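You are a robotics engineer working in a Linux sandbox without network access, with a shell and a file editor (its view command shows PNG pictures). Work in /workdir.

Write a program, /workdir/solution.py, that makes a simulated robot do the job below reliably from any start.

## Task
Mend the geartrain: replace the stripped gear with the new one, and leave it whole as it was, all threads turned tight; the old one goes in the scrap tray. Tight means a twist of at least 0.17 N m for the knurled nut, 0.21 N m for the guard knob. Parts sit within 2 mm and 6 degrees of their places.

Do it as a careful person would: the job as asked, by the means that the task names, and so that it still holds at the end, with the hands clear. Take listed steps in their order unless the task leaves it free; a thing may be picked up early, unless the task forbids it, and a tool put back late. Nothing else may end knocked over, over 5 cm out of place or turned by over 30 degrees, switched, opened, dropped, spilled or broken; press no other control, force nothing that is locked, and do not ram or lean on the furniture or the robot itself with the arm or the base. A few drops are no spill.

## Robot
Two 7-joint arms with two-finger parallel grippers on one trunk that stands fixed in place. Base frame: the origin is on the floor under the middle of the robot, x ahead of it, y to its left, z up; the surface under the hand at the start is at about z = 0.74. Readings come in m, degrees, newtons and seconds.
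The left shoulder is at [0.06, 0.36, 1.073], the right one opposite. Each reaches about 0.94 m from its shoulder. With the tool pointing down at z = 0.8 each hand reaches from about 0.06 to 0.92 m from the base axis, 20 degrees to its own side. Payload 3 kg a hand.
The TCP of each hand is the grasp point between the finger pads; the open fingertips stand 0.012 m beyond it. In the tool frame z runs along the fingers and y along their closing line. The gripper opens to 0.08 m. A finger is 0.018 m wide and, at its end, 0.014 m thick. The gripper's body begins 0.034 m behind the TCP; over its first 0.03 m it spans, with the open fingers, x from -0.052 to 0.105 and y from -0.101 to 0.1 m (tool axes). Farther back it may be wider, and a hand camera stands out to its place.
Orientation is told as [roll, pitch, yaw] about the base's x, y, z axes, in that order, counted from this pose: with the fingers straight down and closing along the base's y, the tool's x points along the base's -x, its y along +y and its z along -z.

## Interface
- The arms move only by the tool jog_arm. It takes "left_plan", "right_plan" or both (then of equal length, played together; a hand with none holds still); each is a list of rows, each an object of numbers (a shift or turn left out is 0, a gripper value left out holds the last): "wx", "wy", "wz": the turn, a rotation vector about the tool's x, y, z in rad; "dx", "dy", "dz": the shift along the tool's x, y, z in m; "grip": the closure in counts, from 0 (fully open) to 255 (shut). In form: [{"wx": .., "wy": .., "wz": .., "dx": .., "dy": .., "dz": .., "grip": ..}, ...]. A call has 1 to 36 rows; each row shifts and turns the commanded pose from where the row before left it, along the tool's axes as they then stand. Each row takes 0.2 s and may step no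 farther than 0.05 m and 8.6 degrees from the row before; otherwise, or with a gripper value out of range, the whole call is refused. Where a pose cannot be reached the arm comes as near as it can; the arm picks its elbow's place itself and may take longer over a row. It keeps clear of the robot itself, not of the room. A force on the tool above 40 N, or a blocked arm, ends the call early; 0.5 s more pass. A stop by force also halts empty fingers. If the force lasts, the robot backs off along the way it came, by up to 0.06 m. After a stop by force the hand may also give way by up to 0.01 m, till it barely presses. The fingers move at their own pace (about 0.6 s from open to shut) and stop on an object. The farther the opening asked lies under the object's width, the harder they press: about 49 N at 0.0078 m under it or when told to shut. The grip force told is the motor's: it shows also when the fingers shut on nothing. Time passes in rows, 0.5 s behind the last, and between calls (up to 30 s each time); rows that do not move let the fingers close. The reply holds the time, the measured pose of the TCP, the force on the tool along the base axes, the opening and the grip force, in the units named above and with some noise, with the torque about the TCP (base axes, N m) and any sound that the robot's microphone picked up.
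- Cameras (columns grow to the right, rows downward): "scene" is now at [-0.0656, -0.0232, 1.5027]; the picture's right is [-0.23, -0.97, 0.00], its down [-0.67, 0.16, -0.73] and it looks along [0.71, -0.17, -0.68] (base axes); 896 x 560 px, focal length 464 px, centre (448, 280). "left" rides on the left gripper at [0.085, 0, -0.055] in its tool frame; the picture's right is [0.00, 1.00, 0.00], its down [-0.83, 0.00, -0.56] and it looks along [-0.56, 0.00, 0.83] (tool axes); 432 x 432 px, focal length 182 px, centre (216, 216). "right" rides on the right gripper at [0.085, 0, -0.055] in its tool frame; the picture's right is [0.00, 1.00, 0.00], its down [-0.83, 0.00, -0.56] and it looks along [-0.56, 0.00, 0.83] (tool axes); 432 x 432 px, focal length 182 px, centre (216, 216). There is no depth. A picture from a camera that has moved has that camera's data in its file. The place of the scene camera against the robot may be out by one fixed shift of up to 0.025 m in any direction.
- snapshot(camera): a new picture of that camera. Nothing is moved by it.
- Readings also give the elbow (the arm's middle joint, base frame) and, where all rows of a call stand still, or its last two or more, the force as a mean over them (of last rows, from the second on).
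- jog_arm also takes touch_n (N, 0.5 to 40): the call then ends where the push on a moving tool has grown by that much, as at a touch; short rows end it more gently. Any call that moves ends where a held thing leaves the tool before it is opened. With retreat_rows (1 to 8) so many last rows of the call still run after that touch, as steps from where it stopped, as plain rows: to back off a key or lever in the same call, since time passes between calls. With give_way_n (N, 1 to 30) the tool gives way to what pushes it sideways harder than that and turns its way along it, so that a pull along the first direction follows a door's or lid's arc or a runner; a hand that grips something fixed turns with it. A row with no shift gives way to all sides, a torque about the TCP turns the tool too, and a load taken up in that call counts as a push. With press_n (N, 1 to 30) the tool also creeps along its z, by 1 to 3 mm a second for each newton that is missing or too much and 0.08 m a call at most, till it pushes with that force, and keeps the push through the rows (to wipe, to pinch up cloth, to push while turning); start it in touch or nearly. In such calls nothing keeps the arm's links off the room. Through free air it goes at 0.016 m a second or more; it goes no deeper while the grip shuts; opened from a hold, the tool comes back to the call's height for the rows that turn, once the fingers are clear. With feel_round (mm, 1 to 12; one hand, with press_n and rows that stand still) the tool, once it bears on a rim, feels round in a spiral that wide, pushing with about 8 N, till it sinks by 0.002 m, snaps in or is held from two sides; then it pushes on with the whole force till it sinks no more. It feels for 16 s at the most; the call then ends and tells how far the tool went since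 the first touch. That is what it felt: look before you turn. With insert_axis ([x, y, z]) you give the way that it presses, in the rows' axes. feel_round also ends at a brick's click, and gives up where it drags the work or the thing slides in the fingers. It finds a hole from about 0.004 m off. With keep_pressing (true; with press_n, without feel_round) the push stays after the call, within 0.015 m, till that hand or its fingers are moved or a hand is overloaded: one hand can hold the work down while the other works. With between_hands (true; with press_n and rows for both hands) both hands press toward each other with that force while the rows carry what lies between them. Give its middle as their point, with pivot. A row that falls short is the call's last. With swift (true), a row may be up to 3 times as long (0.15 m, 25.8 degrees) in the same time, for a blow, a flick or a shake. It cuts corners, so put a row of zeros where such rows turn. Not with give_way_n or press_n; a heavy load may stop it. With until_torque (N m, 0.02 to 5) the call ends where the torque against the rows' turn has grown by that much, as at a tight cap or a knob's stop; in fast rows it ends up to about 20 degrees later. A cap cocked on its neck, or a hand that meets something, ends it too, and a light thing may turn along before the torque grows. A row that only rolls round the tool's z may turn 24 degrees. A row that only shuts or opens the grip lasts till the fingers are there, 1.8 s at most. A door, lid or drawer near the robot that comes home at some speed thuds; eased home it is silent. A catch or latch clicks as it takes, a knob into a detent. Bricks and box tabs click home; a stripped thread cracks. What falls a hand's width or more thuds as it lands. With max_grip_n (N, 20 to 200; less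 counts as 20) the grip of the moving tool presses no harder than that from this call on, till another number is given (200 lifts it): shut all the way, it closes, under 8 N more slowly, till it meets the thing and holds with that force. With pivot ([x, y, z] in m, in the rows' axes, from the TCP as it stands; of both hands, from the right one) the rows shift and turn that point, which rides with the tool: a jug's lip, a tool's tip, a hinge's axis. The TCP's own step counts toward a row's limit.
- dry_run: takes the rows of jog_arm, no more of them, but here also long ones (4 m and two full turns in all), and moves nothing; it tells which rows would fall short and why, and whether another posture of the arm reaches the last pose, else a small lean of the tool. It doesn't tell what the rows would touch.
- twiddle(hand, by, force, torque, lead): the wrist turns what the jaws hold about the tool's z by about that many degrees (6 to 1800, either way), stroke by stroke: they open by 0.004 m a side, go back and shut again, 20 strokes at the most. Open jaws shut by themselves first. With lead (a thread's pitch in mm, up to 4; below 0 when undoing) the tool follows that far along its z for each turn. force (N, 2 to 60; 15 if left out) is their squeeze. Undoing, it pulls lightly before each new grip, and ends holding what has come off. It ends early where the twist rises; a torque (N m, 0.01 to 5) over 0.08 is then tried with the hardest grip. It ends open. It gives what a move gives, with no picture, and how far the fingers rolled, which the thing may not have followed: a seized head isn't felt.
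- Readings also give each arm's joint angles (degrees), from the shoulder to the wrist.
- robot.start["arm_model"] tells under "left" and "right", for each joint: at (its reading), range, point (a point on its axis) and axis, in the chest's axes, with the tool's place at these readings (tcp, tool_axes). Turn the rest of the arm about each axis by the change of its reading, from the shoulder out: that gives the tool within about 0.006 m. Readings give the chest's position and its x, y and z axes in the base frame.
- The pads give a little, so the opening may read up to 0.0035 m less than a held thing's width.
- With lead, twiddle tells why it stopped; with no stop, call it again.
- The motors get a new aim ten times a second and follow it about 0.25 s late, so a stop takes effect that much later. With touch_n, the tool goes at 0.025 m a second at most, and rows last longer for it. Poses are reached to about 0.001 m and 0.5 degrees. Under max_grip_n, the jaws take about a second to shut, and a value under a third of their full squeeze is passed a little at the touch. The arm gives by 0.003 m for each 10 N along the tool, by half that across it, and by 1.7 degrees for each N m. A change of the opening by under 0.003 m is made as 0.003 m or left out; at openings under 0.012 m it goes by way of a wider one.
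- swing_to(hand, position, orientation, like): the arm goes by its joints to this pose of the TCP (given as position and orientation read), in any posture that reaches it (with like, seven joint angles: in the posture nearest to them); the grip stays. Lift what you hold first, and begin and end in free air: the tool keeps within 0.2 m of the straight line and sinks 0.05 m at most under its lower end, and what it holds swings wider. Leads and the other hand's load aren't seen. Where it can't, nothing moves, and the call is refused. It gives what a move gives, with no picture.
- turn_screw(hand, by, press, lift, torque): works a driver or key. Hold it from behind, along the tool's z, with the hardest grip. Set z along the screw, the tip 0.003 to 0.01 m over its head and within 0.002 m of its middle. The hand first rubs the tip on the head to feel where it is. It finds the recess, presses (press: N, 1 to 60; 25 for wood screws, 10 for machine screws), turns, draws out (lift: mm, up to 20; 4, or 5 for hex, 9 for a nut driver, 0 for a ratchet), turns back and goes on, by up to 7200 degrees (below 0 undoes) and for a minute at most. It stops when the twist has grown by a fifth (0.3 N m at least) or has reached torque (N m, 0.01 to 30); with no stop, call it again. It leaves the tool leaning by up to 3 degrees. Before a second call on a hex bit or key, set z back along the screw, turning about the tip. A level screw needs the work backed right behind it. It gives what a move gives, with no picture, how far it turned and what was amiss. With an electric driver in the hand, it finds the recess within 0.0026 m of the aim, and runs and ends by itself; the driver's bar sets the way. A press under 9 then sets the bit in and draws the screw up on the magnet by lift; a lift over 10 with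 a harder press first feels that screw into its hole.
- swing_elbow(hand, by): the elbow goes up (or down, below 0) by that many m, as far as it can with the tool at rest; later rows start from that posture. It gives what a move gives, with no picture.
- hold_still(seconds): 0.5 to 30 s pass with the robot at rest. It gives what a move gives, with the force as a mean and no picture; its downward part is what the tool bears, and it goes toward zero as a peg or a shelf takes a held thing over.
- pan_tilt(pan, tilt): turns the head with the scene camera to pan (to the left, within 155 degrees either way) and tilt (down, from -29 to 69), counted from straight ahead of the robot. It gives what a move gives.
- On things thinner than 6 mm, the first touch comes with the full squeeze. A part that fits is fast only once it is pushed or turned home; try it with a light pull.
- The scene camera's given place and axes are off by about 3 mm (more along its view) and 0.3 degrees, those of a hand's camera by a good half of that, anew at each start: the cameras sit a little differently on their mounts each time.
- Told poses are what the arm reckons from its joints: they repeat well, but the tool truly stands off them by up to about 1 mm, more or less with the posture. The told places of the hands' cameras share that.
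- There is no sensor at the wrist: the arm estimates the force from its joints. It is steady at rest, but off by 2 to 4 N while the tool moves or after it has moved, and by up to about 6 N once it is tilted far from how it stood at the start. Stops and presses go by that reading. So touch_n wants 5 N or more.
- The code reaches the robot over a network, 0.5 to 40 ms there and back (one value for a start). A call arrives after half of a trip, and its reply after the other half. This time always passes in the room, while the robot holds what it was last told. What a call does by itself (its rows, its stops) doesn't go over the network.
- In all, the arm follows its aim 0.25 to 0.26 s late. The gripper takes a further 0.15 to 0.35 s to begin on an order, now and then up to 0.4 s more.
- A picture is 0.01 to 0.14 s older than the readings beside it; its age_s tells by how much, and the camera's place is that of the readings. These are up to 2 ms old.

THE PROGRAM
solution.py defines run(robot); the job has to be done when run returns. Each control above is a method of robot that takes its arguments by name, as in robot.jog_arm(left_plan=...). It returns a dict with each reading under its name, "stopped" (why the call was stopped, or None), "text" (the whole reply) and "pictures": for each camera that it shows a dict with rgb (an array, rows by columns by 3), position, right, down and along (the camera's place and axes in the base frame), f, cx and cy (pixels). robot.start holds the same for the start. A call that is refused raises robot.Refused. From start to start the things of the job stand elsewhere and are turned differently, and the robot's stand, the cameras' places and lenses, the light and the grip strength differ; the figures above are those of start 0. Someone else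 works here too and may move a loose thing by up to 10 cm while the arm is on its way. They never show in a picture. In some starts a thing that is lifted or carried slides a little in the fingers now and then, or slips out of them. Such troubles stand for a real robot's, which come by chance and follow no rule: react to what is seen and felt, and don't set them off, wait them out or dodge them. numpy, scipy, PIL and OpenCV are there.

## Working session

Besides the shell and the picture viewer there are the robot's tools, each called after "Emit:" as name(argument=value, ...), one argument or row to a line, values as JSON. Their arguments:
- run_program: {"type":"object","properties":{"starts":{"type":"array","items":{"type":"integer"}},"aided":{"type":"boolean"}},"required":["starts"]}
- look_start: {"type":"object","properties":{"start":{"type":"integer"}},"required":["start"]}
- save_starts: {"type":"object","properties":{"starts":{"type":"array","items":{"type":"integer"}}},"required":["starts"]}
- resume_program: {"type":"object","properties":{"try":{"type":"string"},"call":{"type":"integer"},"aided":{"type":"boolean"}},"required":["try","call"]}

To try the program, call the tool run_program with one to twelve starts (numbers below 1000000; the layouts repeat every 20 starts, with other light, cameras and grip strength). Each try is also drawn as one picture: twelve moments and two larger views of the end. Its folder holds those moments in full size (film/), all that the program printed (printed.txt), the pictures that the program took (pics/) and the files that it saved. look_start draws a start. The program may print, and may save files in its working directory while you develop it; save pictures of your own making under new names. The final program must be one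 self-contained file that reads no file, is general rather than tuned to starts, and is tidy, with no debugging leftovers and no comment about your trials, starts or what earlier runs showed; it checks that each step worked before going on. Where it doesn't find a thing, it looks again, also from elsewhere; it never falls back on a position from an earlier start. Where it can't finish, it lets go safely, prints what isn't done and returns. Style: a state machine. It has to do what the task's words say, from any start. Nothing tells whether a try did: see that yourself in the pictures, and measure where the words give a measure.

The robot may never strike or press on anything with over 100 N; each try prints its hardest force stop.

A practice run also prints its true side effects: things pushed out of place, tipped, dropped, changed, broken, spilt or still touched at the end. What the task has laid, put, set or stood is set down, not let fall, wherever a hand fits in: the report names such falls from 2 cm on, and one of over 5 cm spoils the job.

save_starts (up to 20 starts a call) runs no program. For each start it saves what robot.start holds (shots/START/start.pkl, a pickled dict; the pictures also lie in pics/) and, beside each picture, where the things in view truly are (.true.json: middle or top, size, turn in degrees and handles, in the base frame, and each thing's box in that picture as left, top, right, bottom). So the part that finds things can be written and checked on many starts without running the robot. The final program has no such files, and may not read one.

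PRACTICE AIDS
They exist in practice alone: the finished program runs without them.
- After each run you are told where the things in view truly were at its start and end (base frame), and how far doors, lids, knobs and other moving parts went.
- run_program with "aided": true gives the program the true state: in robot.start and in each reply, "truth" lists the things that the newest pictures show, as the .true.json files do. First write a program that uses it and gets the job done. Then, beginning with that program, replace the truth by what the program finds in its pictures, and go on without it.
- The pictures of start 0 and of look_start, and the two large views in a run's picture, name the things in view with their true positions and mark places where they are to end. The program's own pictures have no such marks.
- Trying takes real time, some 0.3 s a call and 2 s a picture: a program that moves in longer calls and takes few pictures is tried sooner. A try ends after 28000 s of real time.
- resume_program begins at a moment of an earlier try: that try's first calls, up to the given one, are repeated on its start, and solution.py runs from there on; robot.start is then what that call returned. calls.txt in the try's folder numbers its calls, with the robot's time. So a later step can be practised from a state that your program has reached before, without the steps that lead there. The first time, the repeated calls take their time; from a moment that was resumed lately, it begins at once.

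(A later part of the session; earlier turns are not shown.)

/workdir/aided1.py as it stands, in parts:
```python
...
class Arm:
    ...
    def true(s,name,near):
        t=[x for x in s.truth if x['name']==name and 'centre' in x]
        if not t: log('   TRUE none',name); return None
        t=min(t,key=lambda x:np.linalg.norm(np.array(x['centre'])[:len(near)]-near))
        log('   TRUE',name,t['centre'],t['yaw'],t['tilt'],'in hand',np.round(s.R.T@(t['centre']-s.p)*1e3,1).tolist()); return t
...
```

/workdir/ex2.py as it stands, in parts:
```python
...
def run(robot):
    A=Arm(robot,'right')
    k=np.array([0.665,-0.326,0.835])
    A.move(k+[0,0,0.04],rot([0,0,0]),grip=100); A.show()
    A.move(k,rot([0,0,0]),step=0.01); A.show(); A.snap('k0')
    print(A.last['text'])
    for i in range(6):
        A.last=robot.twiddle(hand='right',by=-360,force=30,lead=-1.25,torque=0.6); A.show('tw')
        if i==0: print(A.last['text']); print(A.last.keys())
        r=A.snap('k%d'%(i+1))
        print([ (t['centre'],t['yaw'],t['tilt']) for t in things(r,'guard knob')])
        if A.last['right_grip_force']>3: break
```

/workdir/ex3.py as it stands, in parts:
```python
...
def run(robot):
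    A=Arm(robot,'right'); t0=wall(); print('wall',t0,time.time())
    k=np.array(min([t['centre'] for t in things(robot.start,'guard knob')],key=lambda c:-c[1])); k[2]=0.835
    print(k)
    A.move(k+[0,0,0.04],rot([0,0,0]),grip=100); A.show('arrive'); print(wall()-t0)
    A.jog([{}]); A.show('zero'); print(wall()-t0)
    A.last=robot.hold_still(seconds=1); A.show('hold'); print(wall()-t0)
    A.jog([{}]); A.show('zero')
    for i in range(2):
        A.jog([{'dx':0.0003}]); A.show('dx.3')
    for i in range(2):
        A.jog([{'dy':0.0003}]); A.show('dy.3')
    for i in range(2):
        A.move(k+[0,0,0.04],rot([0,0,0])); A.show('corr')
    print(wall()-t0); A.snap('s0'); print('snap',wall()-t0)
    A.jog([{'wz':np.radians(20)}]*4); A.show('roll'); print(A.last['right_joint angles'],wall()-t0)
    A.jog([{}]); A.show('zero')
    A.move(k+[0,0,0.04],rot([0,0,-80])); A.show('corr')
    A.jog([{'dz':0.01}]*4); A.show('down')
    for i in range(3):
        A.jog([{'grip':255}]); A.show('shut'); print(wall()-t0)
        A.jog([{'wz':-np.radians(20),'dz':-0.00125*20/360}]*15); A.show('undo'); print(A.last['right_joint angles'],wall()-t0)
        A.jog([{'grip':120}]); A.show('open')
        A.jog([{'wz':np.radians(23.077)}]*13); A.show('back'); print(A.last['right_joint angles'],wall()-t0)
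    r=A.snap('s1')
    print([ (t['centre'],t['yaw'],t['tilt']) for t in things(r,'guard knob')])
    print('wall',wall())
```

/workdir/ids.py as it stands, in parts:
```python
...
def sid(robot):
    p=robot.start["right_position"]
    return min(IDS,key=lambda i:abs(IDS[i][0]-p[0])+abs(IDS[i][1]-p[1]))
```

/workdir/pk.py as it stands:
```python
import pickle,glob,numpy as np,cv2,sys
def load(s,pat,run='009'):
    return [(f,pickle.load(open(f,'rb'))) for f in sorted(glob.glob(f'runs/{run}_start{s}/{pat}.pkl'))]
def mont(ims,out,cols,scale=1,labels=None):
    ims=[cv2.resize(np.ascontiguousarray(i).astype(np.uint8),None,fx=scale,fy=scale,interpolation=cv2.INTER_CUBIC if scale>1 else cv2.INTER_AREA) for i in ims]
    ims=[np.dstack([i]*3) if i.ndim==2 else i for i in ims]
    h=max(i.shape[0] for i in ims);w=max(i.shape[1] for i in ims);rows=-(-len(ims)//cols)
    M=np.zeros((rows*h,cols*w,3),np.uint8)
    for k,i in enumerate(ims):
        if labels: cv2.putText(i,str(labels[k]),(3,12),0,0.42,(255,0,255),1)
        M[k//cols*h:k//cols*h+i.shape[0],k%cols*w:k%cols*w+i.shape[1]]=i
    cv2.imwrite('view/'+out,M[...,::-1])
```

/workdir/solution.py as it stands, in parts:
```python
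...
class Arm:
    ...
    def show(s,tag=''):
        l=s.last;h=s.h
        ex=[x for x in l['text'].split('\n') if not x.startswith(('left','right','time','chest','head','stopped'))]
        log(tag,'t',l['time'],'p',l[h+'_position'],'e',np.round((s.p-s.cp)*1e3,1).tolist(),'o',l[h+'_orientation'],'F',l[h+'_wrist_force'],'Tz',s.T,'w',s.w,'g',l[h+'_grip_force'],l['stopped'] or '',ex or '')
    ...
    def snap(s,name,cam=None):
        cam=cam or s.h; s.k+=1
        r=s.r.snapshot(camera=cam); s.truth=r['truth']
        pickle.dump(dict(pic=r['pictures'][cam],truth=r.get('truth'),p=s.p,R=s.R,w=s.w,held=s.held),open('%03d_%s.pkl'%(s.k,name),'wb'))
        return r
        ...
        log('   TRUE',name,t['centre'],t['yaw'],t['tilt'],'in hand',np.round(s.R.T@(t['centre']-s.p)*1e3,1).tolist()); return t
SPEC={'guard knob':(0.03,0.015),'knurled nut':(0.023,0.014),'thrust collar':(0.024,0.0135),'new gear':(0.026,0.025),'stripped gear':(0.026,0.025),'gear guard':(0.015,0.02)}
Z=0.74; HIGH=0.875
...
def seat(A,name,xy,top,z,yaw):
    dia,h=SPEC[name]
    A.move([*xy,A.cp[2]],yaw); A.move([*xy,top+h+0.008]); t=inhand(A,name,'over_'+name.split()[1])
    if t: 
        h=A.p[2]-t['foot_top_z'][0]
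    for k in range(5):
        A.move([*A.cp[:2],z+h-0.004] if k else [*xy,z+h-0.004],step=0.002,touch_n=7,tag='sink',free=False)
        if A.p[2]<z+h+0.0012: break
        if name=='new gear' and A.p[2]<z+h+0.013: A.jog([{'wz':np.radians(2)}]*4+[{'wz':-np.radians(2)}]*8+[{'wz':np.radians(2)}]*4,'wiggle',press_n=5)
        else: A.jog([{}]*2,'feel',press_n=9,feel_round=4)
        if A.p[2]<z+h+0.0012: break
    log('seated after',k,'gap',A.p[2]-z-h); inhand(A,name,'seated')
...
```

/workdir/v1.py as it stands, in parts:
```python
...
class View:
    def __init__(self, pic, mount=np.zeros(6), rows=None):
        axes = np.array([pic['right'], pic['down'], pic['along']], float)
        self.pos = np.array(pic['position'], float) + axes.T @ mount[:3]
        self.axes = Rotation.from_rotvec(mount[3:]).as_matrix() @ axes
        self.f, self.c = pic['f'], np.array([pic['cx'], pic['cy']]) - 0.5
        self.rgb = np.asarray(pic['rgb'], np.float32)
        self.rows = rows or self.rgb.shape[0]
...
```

View /workdir/view/a.png

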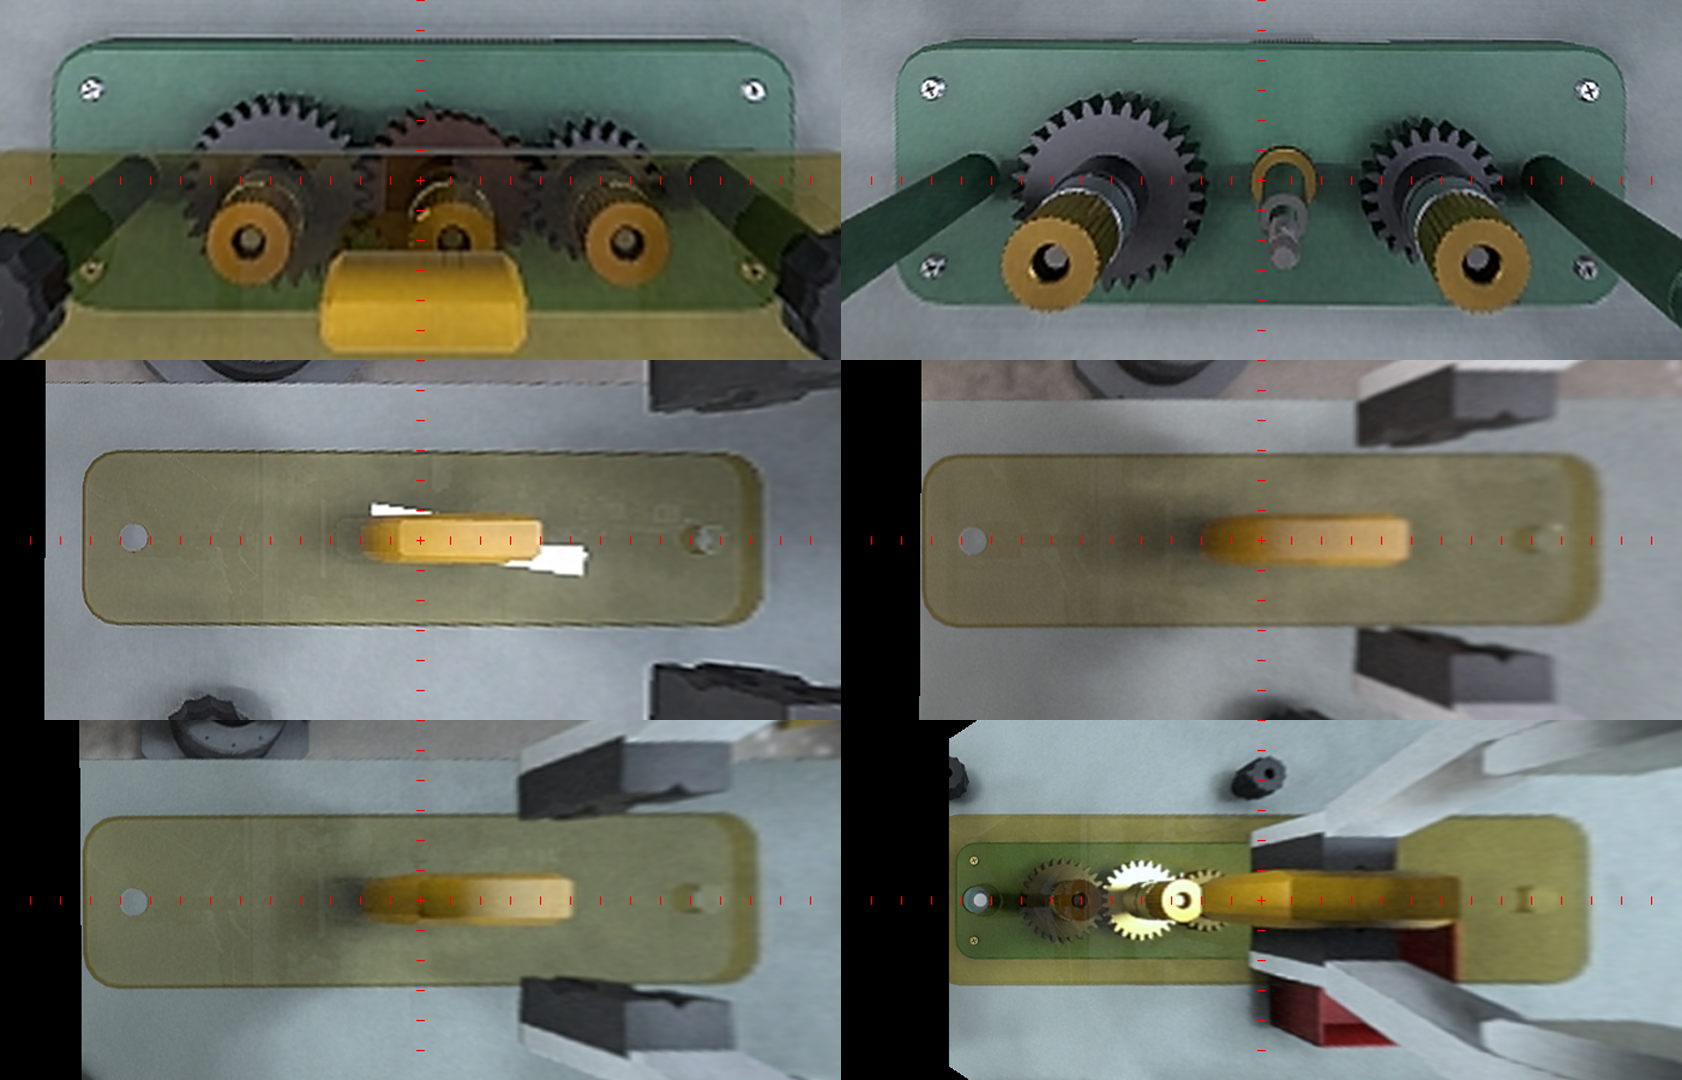

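```bash
cd /workdir && cat > part1.py <<'E'
"""Mend the geartrain: take it apart, swap the stripped gear for the new one, and screw it together again.

The right hand does the work, guided by its own camera. A state machine takes each part through one errand
(park it, scrap it or fit it) and goes back to looking for the part whenever it is not where it should be.
Lengths are in metres and angles in degrees.
"""
from dataclasses import dataclass
from enum import Enum, auto

import cv2
import numpy as np
from scipy import ndimage, optimize
from scipy.spatial.transform import Rotation


@dataclass(frozen=True)
class Kind:
    """Shape of a part: its top face is a ring from bore to rim; it is gripped with the TCP `hold` above its foot."""
    height: float
    radius: float
    rim: float
    bore: float
    width: float
    hold: float


KNOB = Kind(height=0.019, radius=0.015, rim=0.0128, bore=0.0041, width=0.0288, hold=0.015)
NUT = Kind(height=0.013, radius=0.012, rim=0.0111, bore=0.0043, width=0.0217, hold=0.014)
COLLAR = Kind(height=0.008, radius=0.012, rim=0.0120, bore=0.0043, width=0.0229, hold=0.0138)
GEAR = Kind(height=0.022, radius=0.028, rim=0.0128, bore=0.0069, width=0.0253, hold=0.025)
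GUARD = Kind(height=0.005, radius=0.029, rim=0.0290, bore=0.0048, width=0.0136, hold=0.020)

# The geartrain. Heights count from the table.
PLATE_HALF, PLATE_TOP = (0.124, 0.045), 0.018
GUARD_HALF, HANDLE_HALF, HANDLE_TOP = (0.113, 0.029), (0.021, 0.008), 0.027
POST_OFFSET, POST_TOP, SHAFT_TOP = 0.096, 0.091, 0.061
SEAT = {GEAR: 0.020, COLLAR: 0.042, NUT: 0.050, GUARD: 0.075, KNOB: 0.080}
TEETH, TEETH_TOP, PITCH_RADIUS_PER_TOOTH = 26, 0.010, 0.001
THREAD_PITCH, THREAD_LENGTH = 0.00125, 0.0075
TRAY_HALF, TRAY_TOP, TRAY_FLOOR = (0.06, 0.05), 0.028, 0.004

# The robot.
TABLE_GUESS = 0.74
SHOULDER, UPRIGHT_REACH, WRIST_LENGTH = np.array([0.06, -0.36]), 0.775, 0.21
LEFT_HAND_REST = (0.42, 0.42, 1.12)
TOOL_DOWN = np.diag([-1.0, 1.0, -1.0])
UPRIGHT = np.zeros(3)
FINGER_TIP, PALM, CAMERA_OFFSET, FULL_OPENING = 0.012, 0.034, 0.085, 0.08
ROWS_ABOVE_FINGERS, ROWS_ABOVE_PALM = 262, 362


class Trouble(Exception):
    """A step did not work out and has to be tried anew."""


class Dropped(Trouble):
    """The part left the fingers."""


class GiveUp(Exception):
    """The job cannot be finished."""


# ---------------------------------------------------------------------------------------------- geometry

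def unit(angle):
    return np.array([np.cos(np.radians(angle)), np.sin(np.radians(angle))])


def bearing(vector):
    return np.degrees(np.arctan2(vector[1], vector[0]))


def distance(a, b):
    return float(np.linalg.norm(np.subtract(a, b)))


def wrap(angle, period=360.0):
    return (angle + period / 2) % period - period / 2


def placed(local, centre, angle):
    """Points of a frame that stands at `centre`, turned by `angle`."""
    return np.asarray(centre) + np.asarray(local) @ np.array([unit(angle), unit(angle + 90)])


def grid(centre, half, step):
    ticks = np.arange(-round(half / step), round(half / step) + 1) * step
    return np.dstack(np.meshgrid(centre[0] + ticks, centre[1] + ticks, indexing='ij'))


def polar(centre, radii, count=72):
    return np.asarray(centre) + np.multiply.outer(radii, unit(np.arange(count) * 360 / count).T)


def slab(centre, angle, half, top):
    """Points that cover the top of a box."""
    along, across = (np.linspace(-h, h, int(h / 0.003) + 2) for h in half)
    points = placed(np.dstack(np.meshgrid(along, across)).reshape(-1, 2), centre, angle)
    return np.c_[points, np.full(len(points), top)]


def disc(centre, radius, top):
    """Points that cover the top of a cylinder."""
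    points = polar(centre, np.array([radius / 2, radius]), 24).reshape(-1, 2)
    return np.c_[points, np.full(len(points), top)]


def tool_axes(yaw, lean=UPRIGHT):
    return (Rotation.from_rotvec(lean) * Rotation.from_euler('z', yaw, degrees=True)).as_matrix() @ TOOL_DOWN


def wrist_range(xy):
    """The yaws that the wrist can take over a place."""
    outward = bearing(xy - SHOULDER)
    return outward - 80, outward + 140


def reaching_lean(xy):
    """The outward lean of the tool, as a rotation vector, that brings a far place into reach."""
    angle = max(0.0, distance(xy, SHOULDER) - UPRIGHT_REACH) / WRIST_LENGTH
    return np.r_[min(angle, 0.6) * unit(bearing(xy - SHOULDER) - 90), 0.0]


def clearance(obstacles, position, axes, opening):
    """Room between the hand and the tops of the obstacles; room below the hand counts fourfold."""
    points = obstacles - position
    points[:, 2] = np.minimum(points[:, 2], 0.06)
    x, y, z = (points @ axes).T
    thickness = np.interp(z, (-PALM, FINGER_TIP), (0.026, 0.014))
    fingers = np.max([abs(x) - 0.0105, abs(y) - opening / 2 - thickness, 4 * (z - FINGER_TIP)], axis=0)
    palm = np.max([abs(x) - 0.052, abs(y) - 0.101, 4 * (z + PALM)], axis=0)
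    camera = np.max([-x, x - 0.105, abs(y) - 0.022, 4 * (z + PALM)], axis=0)
    return min(fingers.min(), palm.min(), camera.min())


def robust_solve(matrix, values, weights, scale=0.0003):
    """Weighted least squares that discounts outliers; gives the solution and the residuals."""
    trust = weights
    for _ in range(6):
        solution = np.linalg.lstsq(matrix * trust[:, None], values * trust, rcond=None)[0]
        residuals = matrix @ solution - values
        trust = weights / np.hypot(1, residuals / scale)
    return solution, residuals


# ------------------------------------------------------------------------------------------------ vision

class View:
    """A picture with its camera. `mount` corrects the camera's place and axes, `white` its colour cast."""

    def __init__(self, picture, mount=np.zeros(6), white=np.ones(3), rows=None):
        axes = np.array([picture['right'], picture['down'], picture['along']], float)
        self.picture = picture
        self.position = np.array(picture['position'], float) + mount[:3] @ axes
        self.axes = Rotation.from_rotvec(mount[3:]).as_matrix() @ axes
        self.focal = picture['f']
        self.middle = np.array([picture['cx'], picture['cy']]) - 0.5
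        self.white = white
        self.rows = rows or len(picture['rgb'])

    def pixel(self, points):
        ahead = (np.asarray(points) - self.position) @ self.axes.T
        return self.focal * ahead[..., :2] / np.maximum(ahead[..., 2:], 1e-3) + self.middle

    def on_level(self, pixel, z):
        ray = np.r_[(pixel - self.middle) / self.focal, 1.0] @ self.axes
        return self.position[:2] + ray[:2] * (z - self.position[2]) / ray[2]

    def sample(self, xy, z):
        """Colours at a 2-D array of places on the level z, and which of them the picture shows."""
        rgb = np.asarray(self.picture['rgb'], np.float32)
        pixels = self.pixel(np.dstack([xy, np.full(xy.shape[:2], z)])).astype(np.float32)
        seen = ((pixels >= 1) & (pixels < (rgb.shape[1] - 2, self.rows - 2))).all(-1)
        colours = cv2.remap(rgb, pixels.clip(-10, 2000), None, cv2.INTER_CUBIC, borderMode=cv2.BORDER_REPLICATE)
        return (colours.clip(0, 255) / self.white).astype(np.float32), seen

    def colour(self, centre, radii, z):
        return np.median(self.sample(polar(centre, np.array(radii)), z)[0].reshape(-1, 3), axis=0)


def redness(rgb):
    return np.log((rgb[..., 0] + 10) / (rgb[..., 1] + 10))


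def yellowness(rgb):
    return np.log((np.minimum(rgb[..., 0], rgb[..., 1]) + 10) / (rgb[..., 2] + 10))


def blobs(mask, xy):
    """The connected patches of a mask as arrays of places, largest first."""
    labels, _ = ndimage.label(ndimage.binary_opening(mask))
    sizes = np.bincount(labels.ravel())[1:]
    return [xy[labels == k + 1] for k in np.argsort(-sizes)[:5]]


def bounding_box(points):
    """Centre, direction of the long side, and half sizes of the smallest rectangle round the points."""
    centre, size, angle = cv2.minAreaRect((points * 1000).astype(np.float32))
    return np.array(centre) / 1000, wrap(angle + 90 * (size[0] < size[1]), 180), np.sort(size)[::-1] / 2000


def balanced(view, centre, half, z):
    """The colour cast of a camera, taking the table round `centre` for grey."""
    rgb, seen = view.sample(grid(centre, half, 0.005), z)
    typical = np.exp(np.median(np.log(rgb[seen] + 1) - np.log(rgb[seen] + 1).mean(-1, keepdims=True), axis=0))
    return view.white * typical


def geartrain_guesses(view, table):
    """Middles of the green and yellow patches on the table that are about as large as the geartrain."""
    step = 0.004
    xy = grid((0.65, -0.1), 0.55, step)
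    rgb, seen = view.sample(xy, table + 0.04)
    green = (redness(rgb) < -0.2) & (rgb[..., 1] > rgb[..., 2])
    olive = (yellowness(rgb) > 0.45) & (redness(rgb) < 0.25)
    patches = blobs(ndimage.binary_closing((green | olive) & seen & (xy[..., 0] > 0.3), iterations=2), xy)
    return [bounding_box(patch)[0] for patch in patches if 0.006 < len(patch) * step ** 2 < 0.08]


def find_rings(view, kind, centre, z, reach):
    """Places within reach where the level z shows the two circles of a part's top face, as (score, xy), best first."""
    step = 0.0006 if reach < 0.05 else 0.0008
    xy = grid(centre, reach + kind.rim + 0.004, step)
    rgb, seen = view.sample(xy, z)
    gx, gy = np.gradient(cv2.GaussianBlur(np.log(rgb + 15), (0, 0), 0.0005 / step), step * 1000, axis=(0, 1))
    energy = (gx ** 2 + gy ** 2).sum(-1)
    scale = seen / (energy + 0.0027)
    offset = grid((0, 0), kind.rim + 0.003, step)
    radius, angle = np.hypot(offset[..., 0], offset[..., 1]), np.arctan2(offset[..., 1], offset[..., 0])

    def band(middle, width):
        weights = np.exp(-0.5 * ((radius - middle) / width) ** 2)
        return weights / weights.sum()

    def gather(field, kernel):
        return cv2.filter2D((field * scale).astype(np.float32), -1, kernel.astype(np.float32))

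    circles = (band(kind.bore, 0.0005) + band(kind.rim, 0.0006)) / 2
    face = band((kind.bore + kind.rim) / 2, (kind.rim - kind.bore) / 10)
    score = (gather((gx ** 2 - gy ** 2).sum(-1), circles * np.cos(2 * angle))
             + gather(2 * (gx * gy).sum(-1), circles * np.sin(2 * angle)) - gather(energy, face) / 4)
    peaks = (score == cv2.dilate(score, np.ones((13, 13), np.uint8))) & (score > 0.25)
    peaks &= np.linalg.norm(xy - centre, axis=-1) < reach
    return sorted(zip(score[peaks].tolist(), xy[peaks]), key=lambda peak: -peak[0])[:12]


def fit_ring(view, kind, centre, z):
    """The exact middle of a part's top face, from the edges of its bore and rim."""
    count = 72
    outward = unit(np.arange(count) * 360 / count).T
    offsets = np.linspace(-0.0022, 0.0022, 45)
    for _ in range(3):
        matrix, values, weights = [], [], []
        for radius, which in ((kind.bore, (1, 0)), (kind.rim, (0, 1))):
            rgb, seen = view.sample(polar(centre, radius + offsets, count), z)
            slope = ndimage.gaussian_filter(np.sqrt(rgb), (3, 0.7, 0), order=(1, 0, 0), mode=('nearest', 'wrap', 'nearest'))
            slope = np.linalg.norm(slope, axis=-1) * seen * np.exp(-0.5 * (offsets[:, None] / 0.002) ** 2)
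            fluted = kind is KNOB and radius == kind.rim
            matrix.append(np.c_[outward, np.tile(which, (count, 1))])
            values.append(offsets[slope.argmax(0)])
            weights.append(np.minimum(slope.max(0) / (np.median(slope.max(0)) + 1e-6), 1) * (0.3 if fluted else 1))
        centre = centre + robust_solve(np.vstack(matrix), np.concatenate(values), np.concatenate(weights))[0][:2]
    return centre


def find_teeth(view, centre, z, count):
    """Direction of a tooth, and how plainly (0 to 1) a gear with that many teeth shows."""
    samples = 10 * count
    radii = count * PITCH_RADIUS_PER_TOOTH + np.array([-0.0045, -0.0035, -0.0008, 0, 0.0008])
    rgb, seen = view.sample(polar(centre, radii, samples), z)
    rgb = np.log(rgb + 15)
    face = ndimage.uniform_filter1d(rgb[:2].mean(0), 10, axis=0, mode='wrap')
    gaps = np.linalg.norm(rgb[2:].mean(0) - face, axis=-1)
    gaps -= ndimage.uniform_filter1d(gaps, 10, mode='wrap')
    gaps *= seen.all(0) / np.sqrt(ndimage.uniform_filter1d(gaps ** 2, 20, mode='wrap').clip(0) + 0.0004)
    wave = -np.sqrt(2) * np.mean(gaps * np.exp(2j * np.pi * count * np.arange(samples) / samples))
    return np.degrees(np.angle(wave)) / count, abs(wave)


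def fit_guard(view, centre, angle, z):
    """Middle, direction and excess half width of the guard, from its long edges and the hole nearest the camera."""
    side = 1 if (view.position[:2] - centre) @ unit(angle) > 0 else -1
    along = side * np.linspace(0.015, 0.095, 24)
    ring = unit(np.arange(24) * 15).T
    points = np.vstack([np.c_[along, np.full(24, GUARD_HALF[1])], np.c_[along, np.full(24, -GUARD_HALF[1])],
                        (side * POST_OFFSET, 0) + GUARD.bore * ring])
    normals = np.vstack([np.tile((0, 1), (24, 1)), np.tile((0, -1), (24, 1)), -ring])
    hole = np.arange(72) >= 48
    matrix = np.c_[normals, points[:, 0] * normals[:, 1] - points[:, 1] * normals[:, 0], ~hole, hole]
    for span in (0.006, 0.004, 0.003, 0.003):
        offsets = np.arange(-span, span, 0.0001)
        rgb, seen = view.sample(placed(points + np.multiply.outer(offsets, normals), centre, angle), z)
        fall = -ndimage.gaussian_filter1d(yellowness(rgb), 4, axis=0, order=1) * seen
        plain = fall.max(0) > 0.006
        shift, residuals = robust_solve(matrix, offsets[fall.argmax(0)], plain + 1e-3, span / 8)
        centre, angle = placed(shift[:2], centre, angle), angle + np.degrees(shift[2])
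    agreed = plain & (abs(residuals) < 0.0007)
    if agreed[hole].mean() < 0.6 or min(agreed[:24].mean(), agreed[24:48].mean()) < 0.5:
        return None
    return centre, angle, shift[3]


def find_box(view, tint, least, half, centre, z, tolerance):
    """Middle and direction of a coloured rectangle of known size on the level z, or None."""
    xy = grid(centre, 0.3, 0.0015)
    rgb, seen = view.sample(xy, z)
    for patch in blobs((tint(rgb) > least) & seen, xy):
        middle, angle, size = bounding_box(patch)
        if np.all(abs(size - half) < tolerance) and len(patch) * 0.0015 ** 2 > 2 * half[0] * half[1]:
            return middle, angle
    return None


def bare_table(view, xy, z):
    """Which places show smooth, grey table top, and which the picture shows at all."""
    rgb, seen = view.sample(xy, z)
    log = cv2.GaussianBlur(np.log(rgb + 15), (0, 0), 1.0)
    rough = np.linalg.norm(np.gradient(log, axis=(0, 1)), axis=(0, 3)) > 0.045
    tinted = np.ptp(cv2.GaussianBlur(log, (0, 0), 1.5), axis=-1) > 0.09
    return seen & ~rough & ~tinted, seen
E
cat > t6.py <<'E'
from pk import *; from part1 import *
import json,time
np.set_printoptions(precision=2,suppress=True,linewidth=200)
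M=pickle.load(open('mounts.pkl','rb'))
out=[]
for s in range(20):
    st=pickle.load(open(f'shots/{s}/start.pkl','rb')); v=View(st['pictures']['scene'])
    j=json.load(open(glob.glob(f'shots/{s}/pics/*scene.true.json')[0])); j=j if isinstance(j,list) else j['things']
    G=[t for t in j if t['name']=='gear guard']
    G=np.array(G[0]['centre'][:2]) if G else None
    v.white=balanced(v,(0.7,-0.1),0.25,0.74)
    g=geartrain_guesses(v,0.74); out.append('%d:%s'%(s,[((x-G)*1e3).round().tolist() for x in g] if G is not None else g))
print(*out)
ims=[]
for s in M:
    d=load(s,'*overview')[0][1]; T=lambda n,d:[t for t in d['truth'] if t['name']==n and 'centre' in t][0]
    G=np.array(T('gear guard',d)['centre'][:2])
    v=View(d['pic'],rows=262); w=v.white=balanced(v,G+[-0.1,0],0.2,0.74)
    t0=time.time(); r=find_rings(v,KNOB,G,0.839,0.2); t0=time.time()-t0
    line=[s,w,'knobs',[(round(a,2),((x-G)*1e3).round().tolist()) for a,x in r[:3]],'%.2fs'%t0]
    for pat in('*overview','*tray'):
        e=load(s,pat)[0][1]; v2=View(e['pic'],M[s][:6],w,262); t=T('scrap tray',e)
        b=find_box(v2,redness,0.4,TRAY_HALF,t['centre'][:2],0.768,0.012); line+=['tray',b and (((b[0]-t['centre'][:2])*1e3).round(),round(wrap(b[1]-t['yaw'],90)))]
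    print(*line); line=[]
    for f,e in load(s,'*guard'):
        t=T('gear guard',e); v2=View(e['pic'],M[s][:6],w,262)
        r=fit_guard(v2,np.array(t['centre'][:2])+[0.002,-0.003],t['yaw']+1,t['foot_top_z'][0]+0.005)
        line.append(f.split('/')[-1][4:7]+' '+('--' if r is None else '%.1f,%.1f,%.1f,%.1f'%(*(r[0]-t['centre'][:2]-M[s][6:])*1e3,r[1]-t['yaw'],r[2]*1e3)))
    print('    ',' | '.join(line))
    xy=grid(G,0.4,0.002)[60:300]; b,seen=bare_table(v,xy,0.74); ims.append((b*200+seen*55)[::-1,::-1])
mont(ims,'a.png',4,1)
E
python3 t6.py
```

```text
0:[[13.0, -4.0]] 1:[[3.0, -2.0]] 2:[[5.0, -2.0]] 3:[[11.0, 14.0]] 4:[[7.0, 8.0]] 5:[[21.0, 0.0]] 6:[[-1.0, 4.0]] 7:[[15.0, 16.0]] 8:[[19.0, 0.0]] 9:[[16.0, -16.0]] 10:[[23.0, 10.0]] 11:[[13.0, 4.0]] 12:[[-1.0, 0.0]] 13:[[19.0, 2.0]] 14:[[14.0, 2.0]] 15:[[23.0, 2.0]] 16:[[27.0, -6.0]] 17:[[13.0, -10.0]] 18:[[25.0, -4.0]] 19:[[19.0, 6.0]]
1 [0.95 1.   1.05] knobs [(0.61, [1.0, -94.0]), (0.55, [1.0, 98.0]), (0.26, [-23.0, -46.0])] 0.08s tray (array([ -5., -10.]), 0) tray (array([-3., -2.]), 0)
     loo -0.3,-1.0,-0.1,0.0 | ref -0.7,-1.1,-0.2,-0.2 | lai 1.0,0.0,-0.3,-0.2 | loo -- | loo -0.7,0.4,-0.2,0.0 | loo -0.5,0.5,-0.2,-0.1 | ref -0.7,-0.2,-0.3,-0.3 | ove -0.7,1.1,-0.3,-0.4 | don 0.1,-2.1,0.1,-0.6
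2 [0.97 1.01 1.02] knobs [(0.72, [-2.0, 96.0]), (0.7, [-2.0, -94.0]), (0.45, [-150.0, 2.0])] 0.08s tray (array([ -5., -10.]), 0) tray (array([-2., -2.]), 0)
     loo -0.1,-1.2,0.0,-0.6 | ref 0.1,-0.9,0.0,-0.5 | lai -0.2,-0.5,0.1,-0.6 | loo -0.2,-0.3,0.1,-0.4 | loo -0.1,-0.3,0.2,-0.3 | ref 0.1,-0.4,0.1,-0.5 | ove 0.1,0.7,0.2,-0.3 | don 0.4,-1.8,0.0,-0.7
3 [0.92 1.03 1.05] knobs [(0.65, [2.0, -94.0]), (0.61, [2.0, 98.0])] 0.07s tray (array([-4., -7.]), -1) tray (array([-2., -2.]), 1)
     loo -0.4,-0.9,0.2,-0.6 | ref -0.1,-0.8,0.3,-0.5 | lai -0.0,0.3,0.3,-0.4 | loo 0.3,0.4,0.4,-0.4 | loo 0.2,0.4,0.4,-0.4 | ref 0.1,0.2,0.2,-0.5 | ove -0.3,0.8,0.0,-0.3 | don -0.8,-1.2,0.1,-0.5
5 [0.97 1.01 1.03] knobs [(0.63, [3.0, -95.0]), (0.59, [3.0, 97.0]), (0.32, [-26.0, -147.0])] 0.07s tray (array([ -4., -12.]), 0) tray (array([-1., -4.]), 0)
     loo 0.0,-1.3,0.0,-0.4 | ref -0.1,-1.2,-0.0,-0.3 | lai -0.2,0.4,-0.0,-0.3 | loo 0.0,0.3,-0.0,-0.2 | loo 0.0,0.2,-0.0,-0.3 | ref 0.6,0.5,-0.1,-0.4 | ove 0.1,0.5,-0.0,-0.0 | don -0.1,-2.0,-0.2,-0.4
6 [0.99 1.   1.01] knobs [(0.64, [-1.0, 98.0]), (0.64, [0.0, -95.0]), (0.32, [-114.0, -52.0])] 0.07s tray (array([ -6., -13.]), 0) tray (array([-3., -3.]), 0)
     loo 0.0,-1.6,-0.1,-0.2 | ref -0.4,-0.9,-0.0,-0.1 | lai -0.4,-0.0,-0.3,-0.4 | loo -- | loo -- | loo 0.4,-0.3,0.3,-0.2 | loo 0.2,0.0,0.4,-0.4 | ref 0.4,0.3,-0.3,-0.4 | ove 0.1,1.1,-0.1,-0.2 | don 0.0,-1.5,-0.5,-0.4
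7 [1.02 1.03 0.95] knobs [(0.66, [1.0, -96.0]), (0.54, [1.0, 94.0]), (0.4, [-94.0, -160.0])] 0.07s tray (array([ -3., -11.]), -1) tray (array([-2., -2.]), 0)
     loo -0.0,-1.2,-0.0,-0.4 | ref 0.3,-0.9,0.0,-0.4 | lai -0.5,0.2,-0.4,-0.3
9 [1.02 1.01 0.96] knobs [(0.61, [-1.0, -94.0]), (0.6, [-2.0, 98.0])] 0.07s tray (array([ -6., -11.]), 0) tray (array([-3., -2.]), 0)
     loo 0.1,-1.5,0.0,-0.3 | ref -0.3,-1.2,0.0,-0.4 | lai 0.2,-0.4,0.4,-0.3 | loo 0.2,-0.7,0.4,-0.2 | loo 0.5,-0.7,0.4,-0.3 | ref -0.3,0.5,0.1,-0.5 | ove 0.2,0.7,-0.2,0.0 | don 0.2,-0.5,-0.2,-0.4
10 [0.99 1.02 0.99] knobs [(0.66, [0.0, -93.0]), (0.61, [1.0, 102.0]), (0.25, [-23.0, 2.0])] 0.07s tray (array([ 1., -7.]), 0) tray (array([-1., -1.]), -1)
     loo -0.3,-1.1,-0.1,-0.2 | ref -0.1,-0.8,-0.1,-0.2 | lai -0.3,-0.5,-0.3,-0.3 | loo -0.2,-0.3,-0.3,-0.1 | loo -0.5,-0.2,-0.2,-0.3 | ref 0.1,0.6,-0.2,-0.2 | ove -0.8,0.1,-0.1,-0.2 | don 0.6,-0.5,0.0,-0.2
13 [0.92 1.02 1.07] knobs [(0.64, [4.0, -96.0]), (0.62, [4.0, 96.0])] 0.07s tray (array([-3., -7.]), 1) tray (array([-1., -4.]), 0)
     loo -0.1,-1.0,-0.0,-0.4 | ref -0.0,-0.8,-0.0,-0.3 | lai -0.0,0.3,0.1,-0.3 | loo -0.0,0.2,0.1,-0.3 | loo 0.0,0.1,0.2,-0.3 | ref 0.1,0.5,0.1,-0.3 | ove 0.4,1.4,-0.0,-0.5 | don -0.2,-1.8,-0.4,-0.3
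15 [0.95 1.01 1.04] knobs [(0.65, [-2.0, -95.0]), (0.59, [0.0, 94.0]), (0.39, [-99.0, -133.0])] 0.07s tray (array([-6., -8.]), 0) tray (array([-3., -3.]), 0)
     loo -- | ref -0.0,0.5,-0.2,-0.4 | lai 0.2,-0.2,0.3,-0.3 | loo 0.1,-0.1,0.3,-0.2 | loo 0.3,-0.2,0.3,-0.3 | ref -0.2,-0.3,0.1,-0.3 | ove 0.3,0.5,-0.5,-0.2 | don -0.0,-1.8,0.4,-0.5
```

View /workdir/view/a.png

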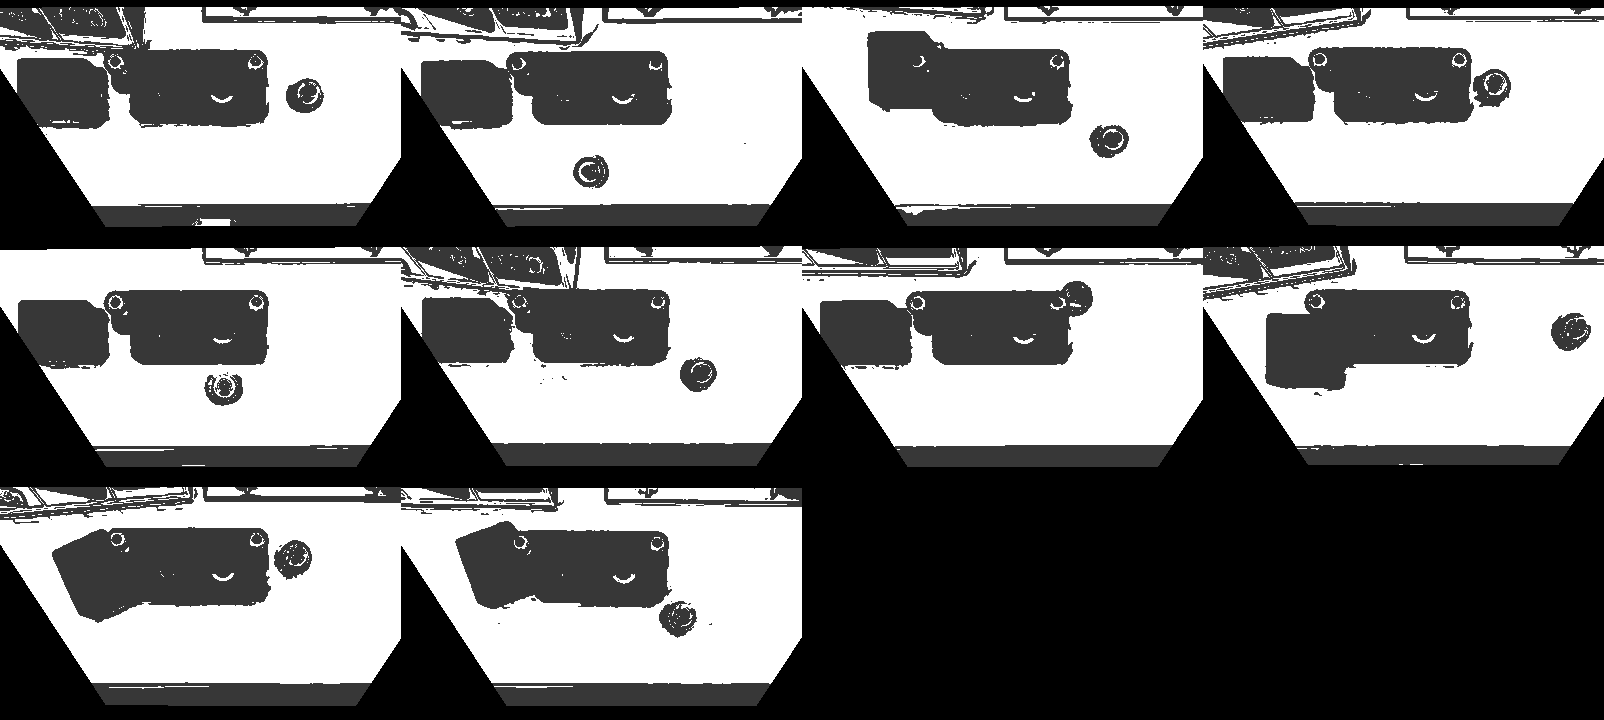

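```bash
cd /workdir && python3 - <<'E'
s=open('part1.py').read()
s=s.replace("SHOULDER, UPRIGHT_REACH, WRIST_LENGTH = np.array([0.06, -0.36]), 0.775, 0.21","SHOULDER, UPRIGHT_REACH, WRIST_LENGTH = np.array([0.06, -0.36]), 0.79, 0.19")
s=s.replace("UPRIGHT = np.zeros(3)\n","")
s=s.replace("FINGER_TIP, PALM, CAMERA_OFFSET, FULL_OPENING = 0.012, 0.034, 0.085, 0.08","FINGER_TIP, PALM, FULL_OPENING = 0.0124, 0.034, 0.08")
s=s.replace('''def tool_axes(yaw, lean=UPRIGHT):
    return (Rotation.from_rotvec(lean) * Rotation.from_euler('z', yaw, degrees=True)).as_matrix() @ TOOL_DOWN


''','')
s=s.replace('''def reaching_lean(xy):
    """The outward lean of the tool, as a rotation vector, that brings a far place into reach."""
    angle = max(0.0, distance(xy, SHOULDER) - UPRIGHT_REACH) / WRIST_LENGTH
    return np.r_[min(angle, 0.6) * unit(bearing(xy - SHOULDER) - 90), 0.0]
''','''def lean_at(xy):
    """How far (rad) the tool has to lean outward to reach a place."""
    return float(np.clip((distance(xy, SHOULDER) - UPRIGHT_REACH) / WRIST_LENGTH, 0, 0.6))


def tool_axes(xy, yaw):
    lean = Rotation.from_rotvec(np.r_[lean_at(xy) * unit(bearing(xy - SHOULDER) - 90), 0.0])
    return (lean * Rotation.from_euler('z', yaw, degrees=True)).as_matrix() @ TOOL_DOWN
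''')
s=s.replace("GUARD_HALF, HANDLE_HALF, HANDLE_TOP = (0.113, 0.029)","GUARD_HALF, HANDLE_HALF, HANDLE_TOP = (0.113, 0.0287)")
open('part1.py','w').write(s)
E
cat > part2.py <<'E'


def calibrate(sightings, places, z):
    """Camera mount and feature places that best explain sightings (picture, feature number, pixel) on the level z."""
    def misfit(guess):
        mount, lift, features = guess[:6], guess[6], guess[7:].reshape(-1, 2)
        errors = [(View(picture, mount).on_level(pixel, z + lift) - features[k]) / (0.002 * (picture['position'][2] - z))
                  for picture, k, pixel in sightings]
        return np.r_[np.ravel(errors), mount[:3] / 0.003, mount[3:] / 0.004, lift / 0.0003]

    best = optimize.least_squares(misfit, np.r_[np.zeros(7), np.ravel(places)], x_scale=0.001, loss='soft_l1').x
    return best[:6], best[7:].reshape(-1, 2)


# --------------------------------------------------------------------------------------------------- arm

def row(shift=(0, 0, 0), turn=(0, 0, 0)):
    return {key: float(value) for key, value in zip(('dx', 'dy', 'dz', 'wx', 'wy', 'wz'), (*shift, *turn))}


def grip_row(opening):
    return {**row(), 'grip': float(np.clip(255 * (1 - opening / FULL_OPENING), 0, 255))}


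def twist_rows(clockwise, per_row=22.5):
    """Rows that roll the tool and follow the lead of the thread."""
    count = int(np.ceil(abs(clockwise) / per_row))
    return [row((0, 0, THREAD_PITCH * clockwise / 360 / count), (0, 0, np.radians(clockwise) / count))] * count


def read_axes(orientation):
    return Rotation.from_euler('xyz', orientation, degrees=True).as_matrix() @ TOOL_DOWN


class Arm:
    """The right arm. Rows start from the commanded pose, so that pose is tracked as the aim."""

    def __init__(self, robot):
        self.robot = robot
        self.reading = robot.start
        self.load_width = None
        self.aim, self.aim_axes = self.position, self.axes

    @property
    def position(self):
        return np.array(self.reading['right_position'], float)

    @property
    def axes(self):
        return read_axes(self.reading['right_orientation'])

    @property
    def opening(self):
        return self.reading['right_gripper_width']

    @property
    def yaw(self):
        middle = np.mean(wrist_range(self.aim[:2]))
        return middle + wrap(bearing(-self.aim_axes[:, 0]) - middle)

    def adopt(self, share=1.0):
        """Pull the aim toward the measured pose; right only while nothing loads the hand."""
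        turn = Rotation.from_matrix(self.aim_axes.T @ self.axes).as_rotvec()
        self.aim = self.aim + share * (self.position - self.aim)
        self.aim_axes = self.aim_axes @ Rotation.from_rotvec(share ** 2 * turn).as_matrix()

    def note(self, reading):
        self.reading = reading
        if self.load_width and self.opening < self.load_width - 0.006:
            self.load_width = None
            self.adopt()
            raise Dropped('it slipped out of the fingers')

    def play(self, rows, **options):
        """Run the rows; tell whether something stopped them."""
        for first in range(0, len(rows), 36):
            plan = rows[first:first + 36]
            reading = self.robot.jog_arm(right_plan=plan, **options)
            for step in plan:
                self.aim = self.aim + self.aim_axes @ [step['dx'], step['dy'], step['dz']]
                self.aim_axes = self.aim_axes @ Rotation.from_rotvec([step['wx'], step['wy'], step['wz']]).as_matrix()
            self.note(reading)
            if reading['stopped'] or 'feel_round' in options:
                self.adopt()
                return bool(reading['stopped'])
            if 'press_n' in options:
                self.aim[2] = self.position[2]
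        return False

    def rows_through(self, waypoints, step):
        """Rows that lead the aim through waypoints (position, yaw) in straight lines."""
        rows, position, axes, yaw = [], self.aim, self.aim_axes, self.yaw
        for goal, goal_yaw in waypoints:
            count = int(max(distance(goal, position) / step, abs(goal_yaw - yaw) / 8)) + 1
            for *point, yaw in np.linspace((*position, yaw), (*goal, goal_yaw), count + 1)[1:]:
                turn = Rotation.from_matrix(axes.T @ tool_axes(np.array(point[:2]), yaw)).as_rotvec()
                pieces = int(np.degrees(np.linalg.norm(turn)) / 8.4) + 1
                for _ in range(pieces):
                    rows.append(row((point - position) @ axes / pieces, turn / pieces))
                    axes = axes @ Rotation.from_rotvec(turn / pieces).as_matrix()
                position = np.array(point)
        return rows

    def follow(self, waypoints, step=0.025, **options):
        """Go through free air."""
        stopped = self.play(self.rows_through(waypoints, step), **options)
        if stopped or distance(self.position, self.aim) > 0.005:
            self.adopt()
            raise Trouble('the hand did not get where it was going')
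        self.adopt(0.5)

    def move(self, xy, z, yaw=None, **options):
        self.follow([(np.r_[xy, z], self.yaw if yaw is None else yaw)], **options)

    def shift(self, xy, z, step=0.004, **options):
        """Go a short way, maybe in touch with something; tell whether that stopped the hand."""
        return self.play(self.rows_through([(np.r_[xy, z], self.yaw)], step), **options)

    def feel_down(self, z, touch_n=7):
        """Sink till the hand touches, at most to a little under z; tell how far above z it stands."""
        if self.aim[2] > z + 0.012 and self.shift(self.aim[:2], z + 0.008, touch_n=touch_n):
            return self.position[2] - z
        self.shift(self.aim[:2], z - 0.005, step=0.002, touch_n=touch_n)
        return self.position[2] - z

    def roll_to(self, yaw):
        """Spin the open hand about its own axis."""
        rows = [{**step, 'dz': 0.0} for step in twist_rows(self.yaw - yaw)] if abs(self.yaw - yaw) > 1 else []
        if self.play(rows):
            raise Trouble('the wrist was stopped')
        self.adopt(0.5)

    def open(self, opening):
        self.load_width = None
        self.play([grip_row(opening)])

    def shut(self):
        self.play([grip_row(0)])

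    def comes_along(self, lift):
        """Pull gently at the gripped part; if its thread holds it, give way again."""
        start = self.position[2]
        self.play([row((0, 0, -lift / 2))] * 2 + [row()])
        if self.position[2] - start > 0.4 * lift:
            return True
        self.shift(self.aim[:2], start)
        return False

    def picture(self, camera='right'):
        self.note(self.robot.hold_still(seconds=0.5))
        self.note(self.robot.snapshot(camera=camera))
        return self.reading['pictures'][camera]

    def rest_left_hand(self):
        way = (LEFT_HAND_REST - np.array(self.reading['left_position'])) @ read_axes(self.reading['left_orientation'])
        count = int(np.linalg.norm(way) / 0.04) + 1
        self.note(self.robot.jog_arm(left_plan=[row(way / count)] * count))


# ------------------------------------------------------------------------------------------------- bench

@dataclass(eq=False)
class Part:
    """A part, its place on the geartrain (home), and where it is now; `foot` counts from the table."""
    name: str
    kind: Kind
    home: np.ndarray
    xy: np.ndarray
    foot: float
    angle: float = 0.0
    mounted: bool = False
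    held: bool = False
    rusty: bool = False

    def points(self, table):
        foot = table + self.foot
        if self.kind is GUARD:
            return np.vstack([slab(self.xy, self.angle, GUARD_HALF, foot + GUARD.height),
                              slab(self.xy, self.angle, HANDLE_HALF, foot + HANDLE_TOP)])
        if self.kind is GEAR:
            return np.vstack([disc(self.xy, GEAR.radius, foot + TEETH_TOP), disc(self.xy, GEAR.rim, foot + GEAR.height)])
        return disc(self.xy, self.kind.radius, foot + self.kind.height)

    def fits(self, view, xy, z):
        """Whether the ring that shows at xy has this part's colour."""
        kind = self.kind
        face = view.colour(xy, np.linspace(kind.bore, kind.rim, 7)[2:5], z)
        if kind is GEAR and find_teeth(view, xy, z - GEAR.height + TEETH_TOP, TEETH)[1] < (0.12 if self.rusty else 0.25):
            return False
        if kind is NUT:
            return yellowness(face) > 0.2
        return redness(face) > 0.1 if self.rusty else abs(redness(face)) < 0.15 and abs(yellowness(face)) < 0.3


def inside(xy, centre, angle, half):
    return bool(np.all(abs(np.array([unit(angle), unit(angle + 90)]) @ (xy - centre)) < half))


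class Bench:
    """What is known of the table and the things on it."""
    CELL = 0.002

    def __init__(self, knob_places):
        self.table = TABLE_GUESS
        self.parts = []
        self.shafts = []
        self.tray = None
        self.set_posts(knob_places)
        self.cells = grid(self.centre, 0.45, self.CELL)
        self.bare = np.zeros(self.cells.shape[:2], bool)
        self.seen = np.zeros(self.cells.shape[:2], bool)
        self.clutter = np.empty((0, 3))

    def set_posts(self, places):
        self.posts = sorted(places, key=lambda xy: xy[1])
        self.centre = np.mean(self.posts, axis=0)
        self.angle = bearing(self.posts[1] - self.posts[0])
        self.facing = self.angle - 90

    def at(self, left, front):
        return placed((left, front), self.centre, self.angle)

    def add_view(self, view):
        bare, seen = bare_table(view, self.cells, self.table)
        self.bare |= bare
        self.seen |= seen

    def finish_map(self):
        """Keep the one large bare patch, and take what stands behind the geartrain for tall."""
        labels, _ = ndimage.label(ndimage.binary_opening(self.bare, iterations=2))
        self.bare = labels == np.bincount(labels.ravel())[1:].argmax() + 1
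        specks, _ = ndimage.label(~self.bare)
        self.bare |= np.bincount(specks.ravel())[specks] < 15
        covered = ~self.bare & ((self.cells - self.centre) @ unit(self.facing) > 0.07)
        for xy, radius in [(self.tray[0], 0.09)] + [(part.xy, 0.05) for part in self.parts]:
            covered &= np.linalg.norm(self.cells - xy, axis=-1) > radius
        tops = np.minimum(2 * self.CELL * ndimage.distance_transform_edt(covered), 0.16)
        self.clutter = np.dstack([self.cells, tops])[::4, ::4][(covered & self.seen)[::4, ::4]]

    def obstacles(self, apart_from=None):
        """Points on top of everything that the hand could meet, apart from one part and the shaft that it is on."""
        table = self.table
        things = [self.clutter + (0, 0, table), slab(self.centre, self.angle, PLATE_HALF, table + PLATE_TOP)]
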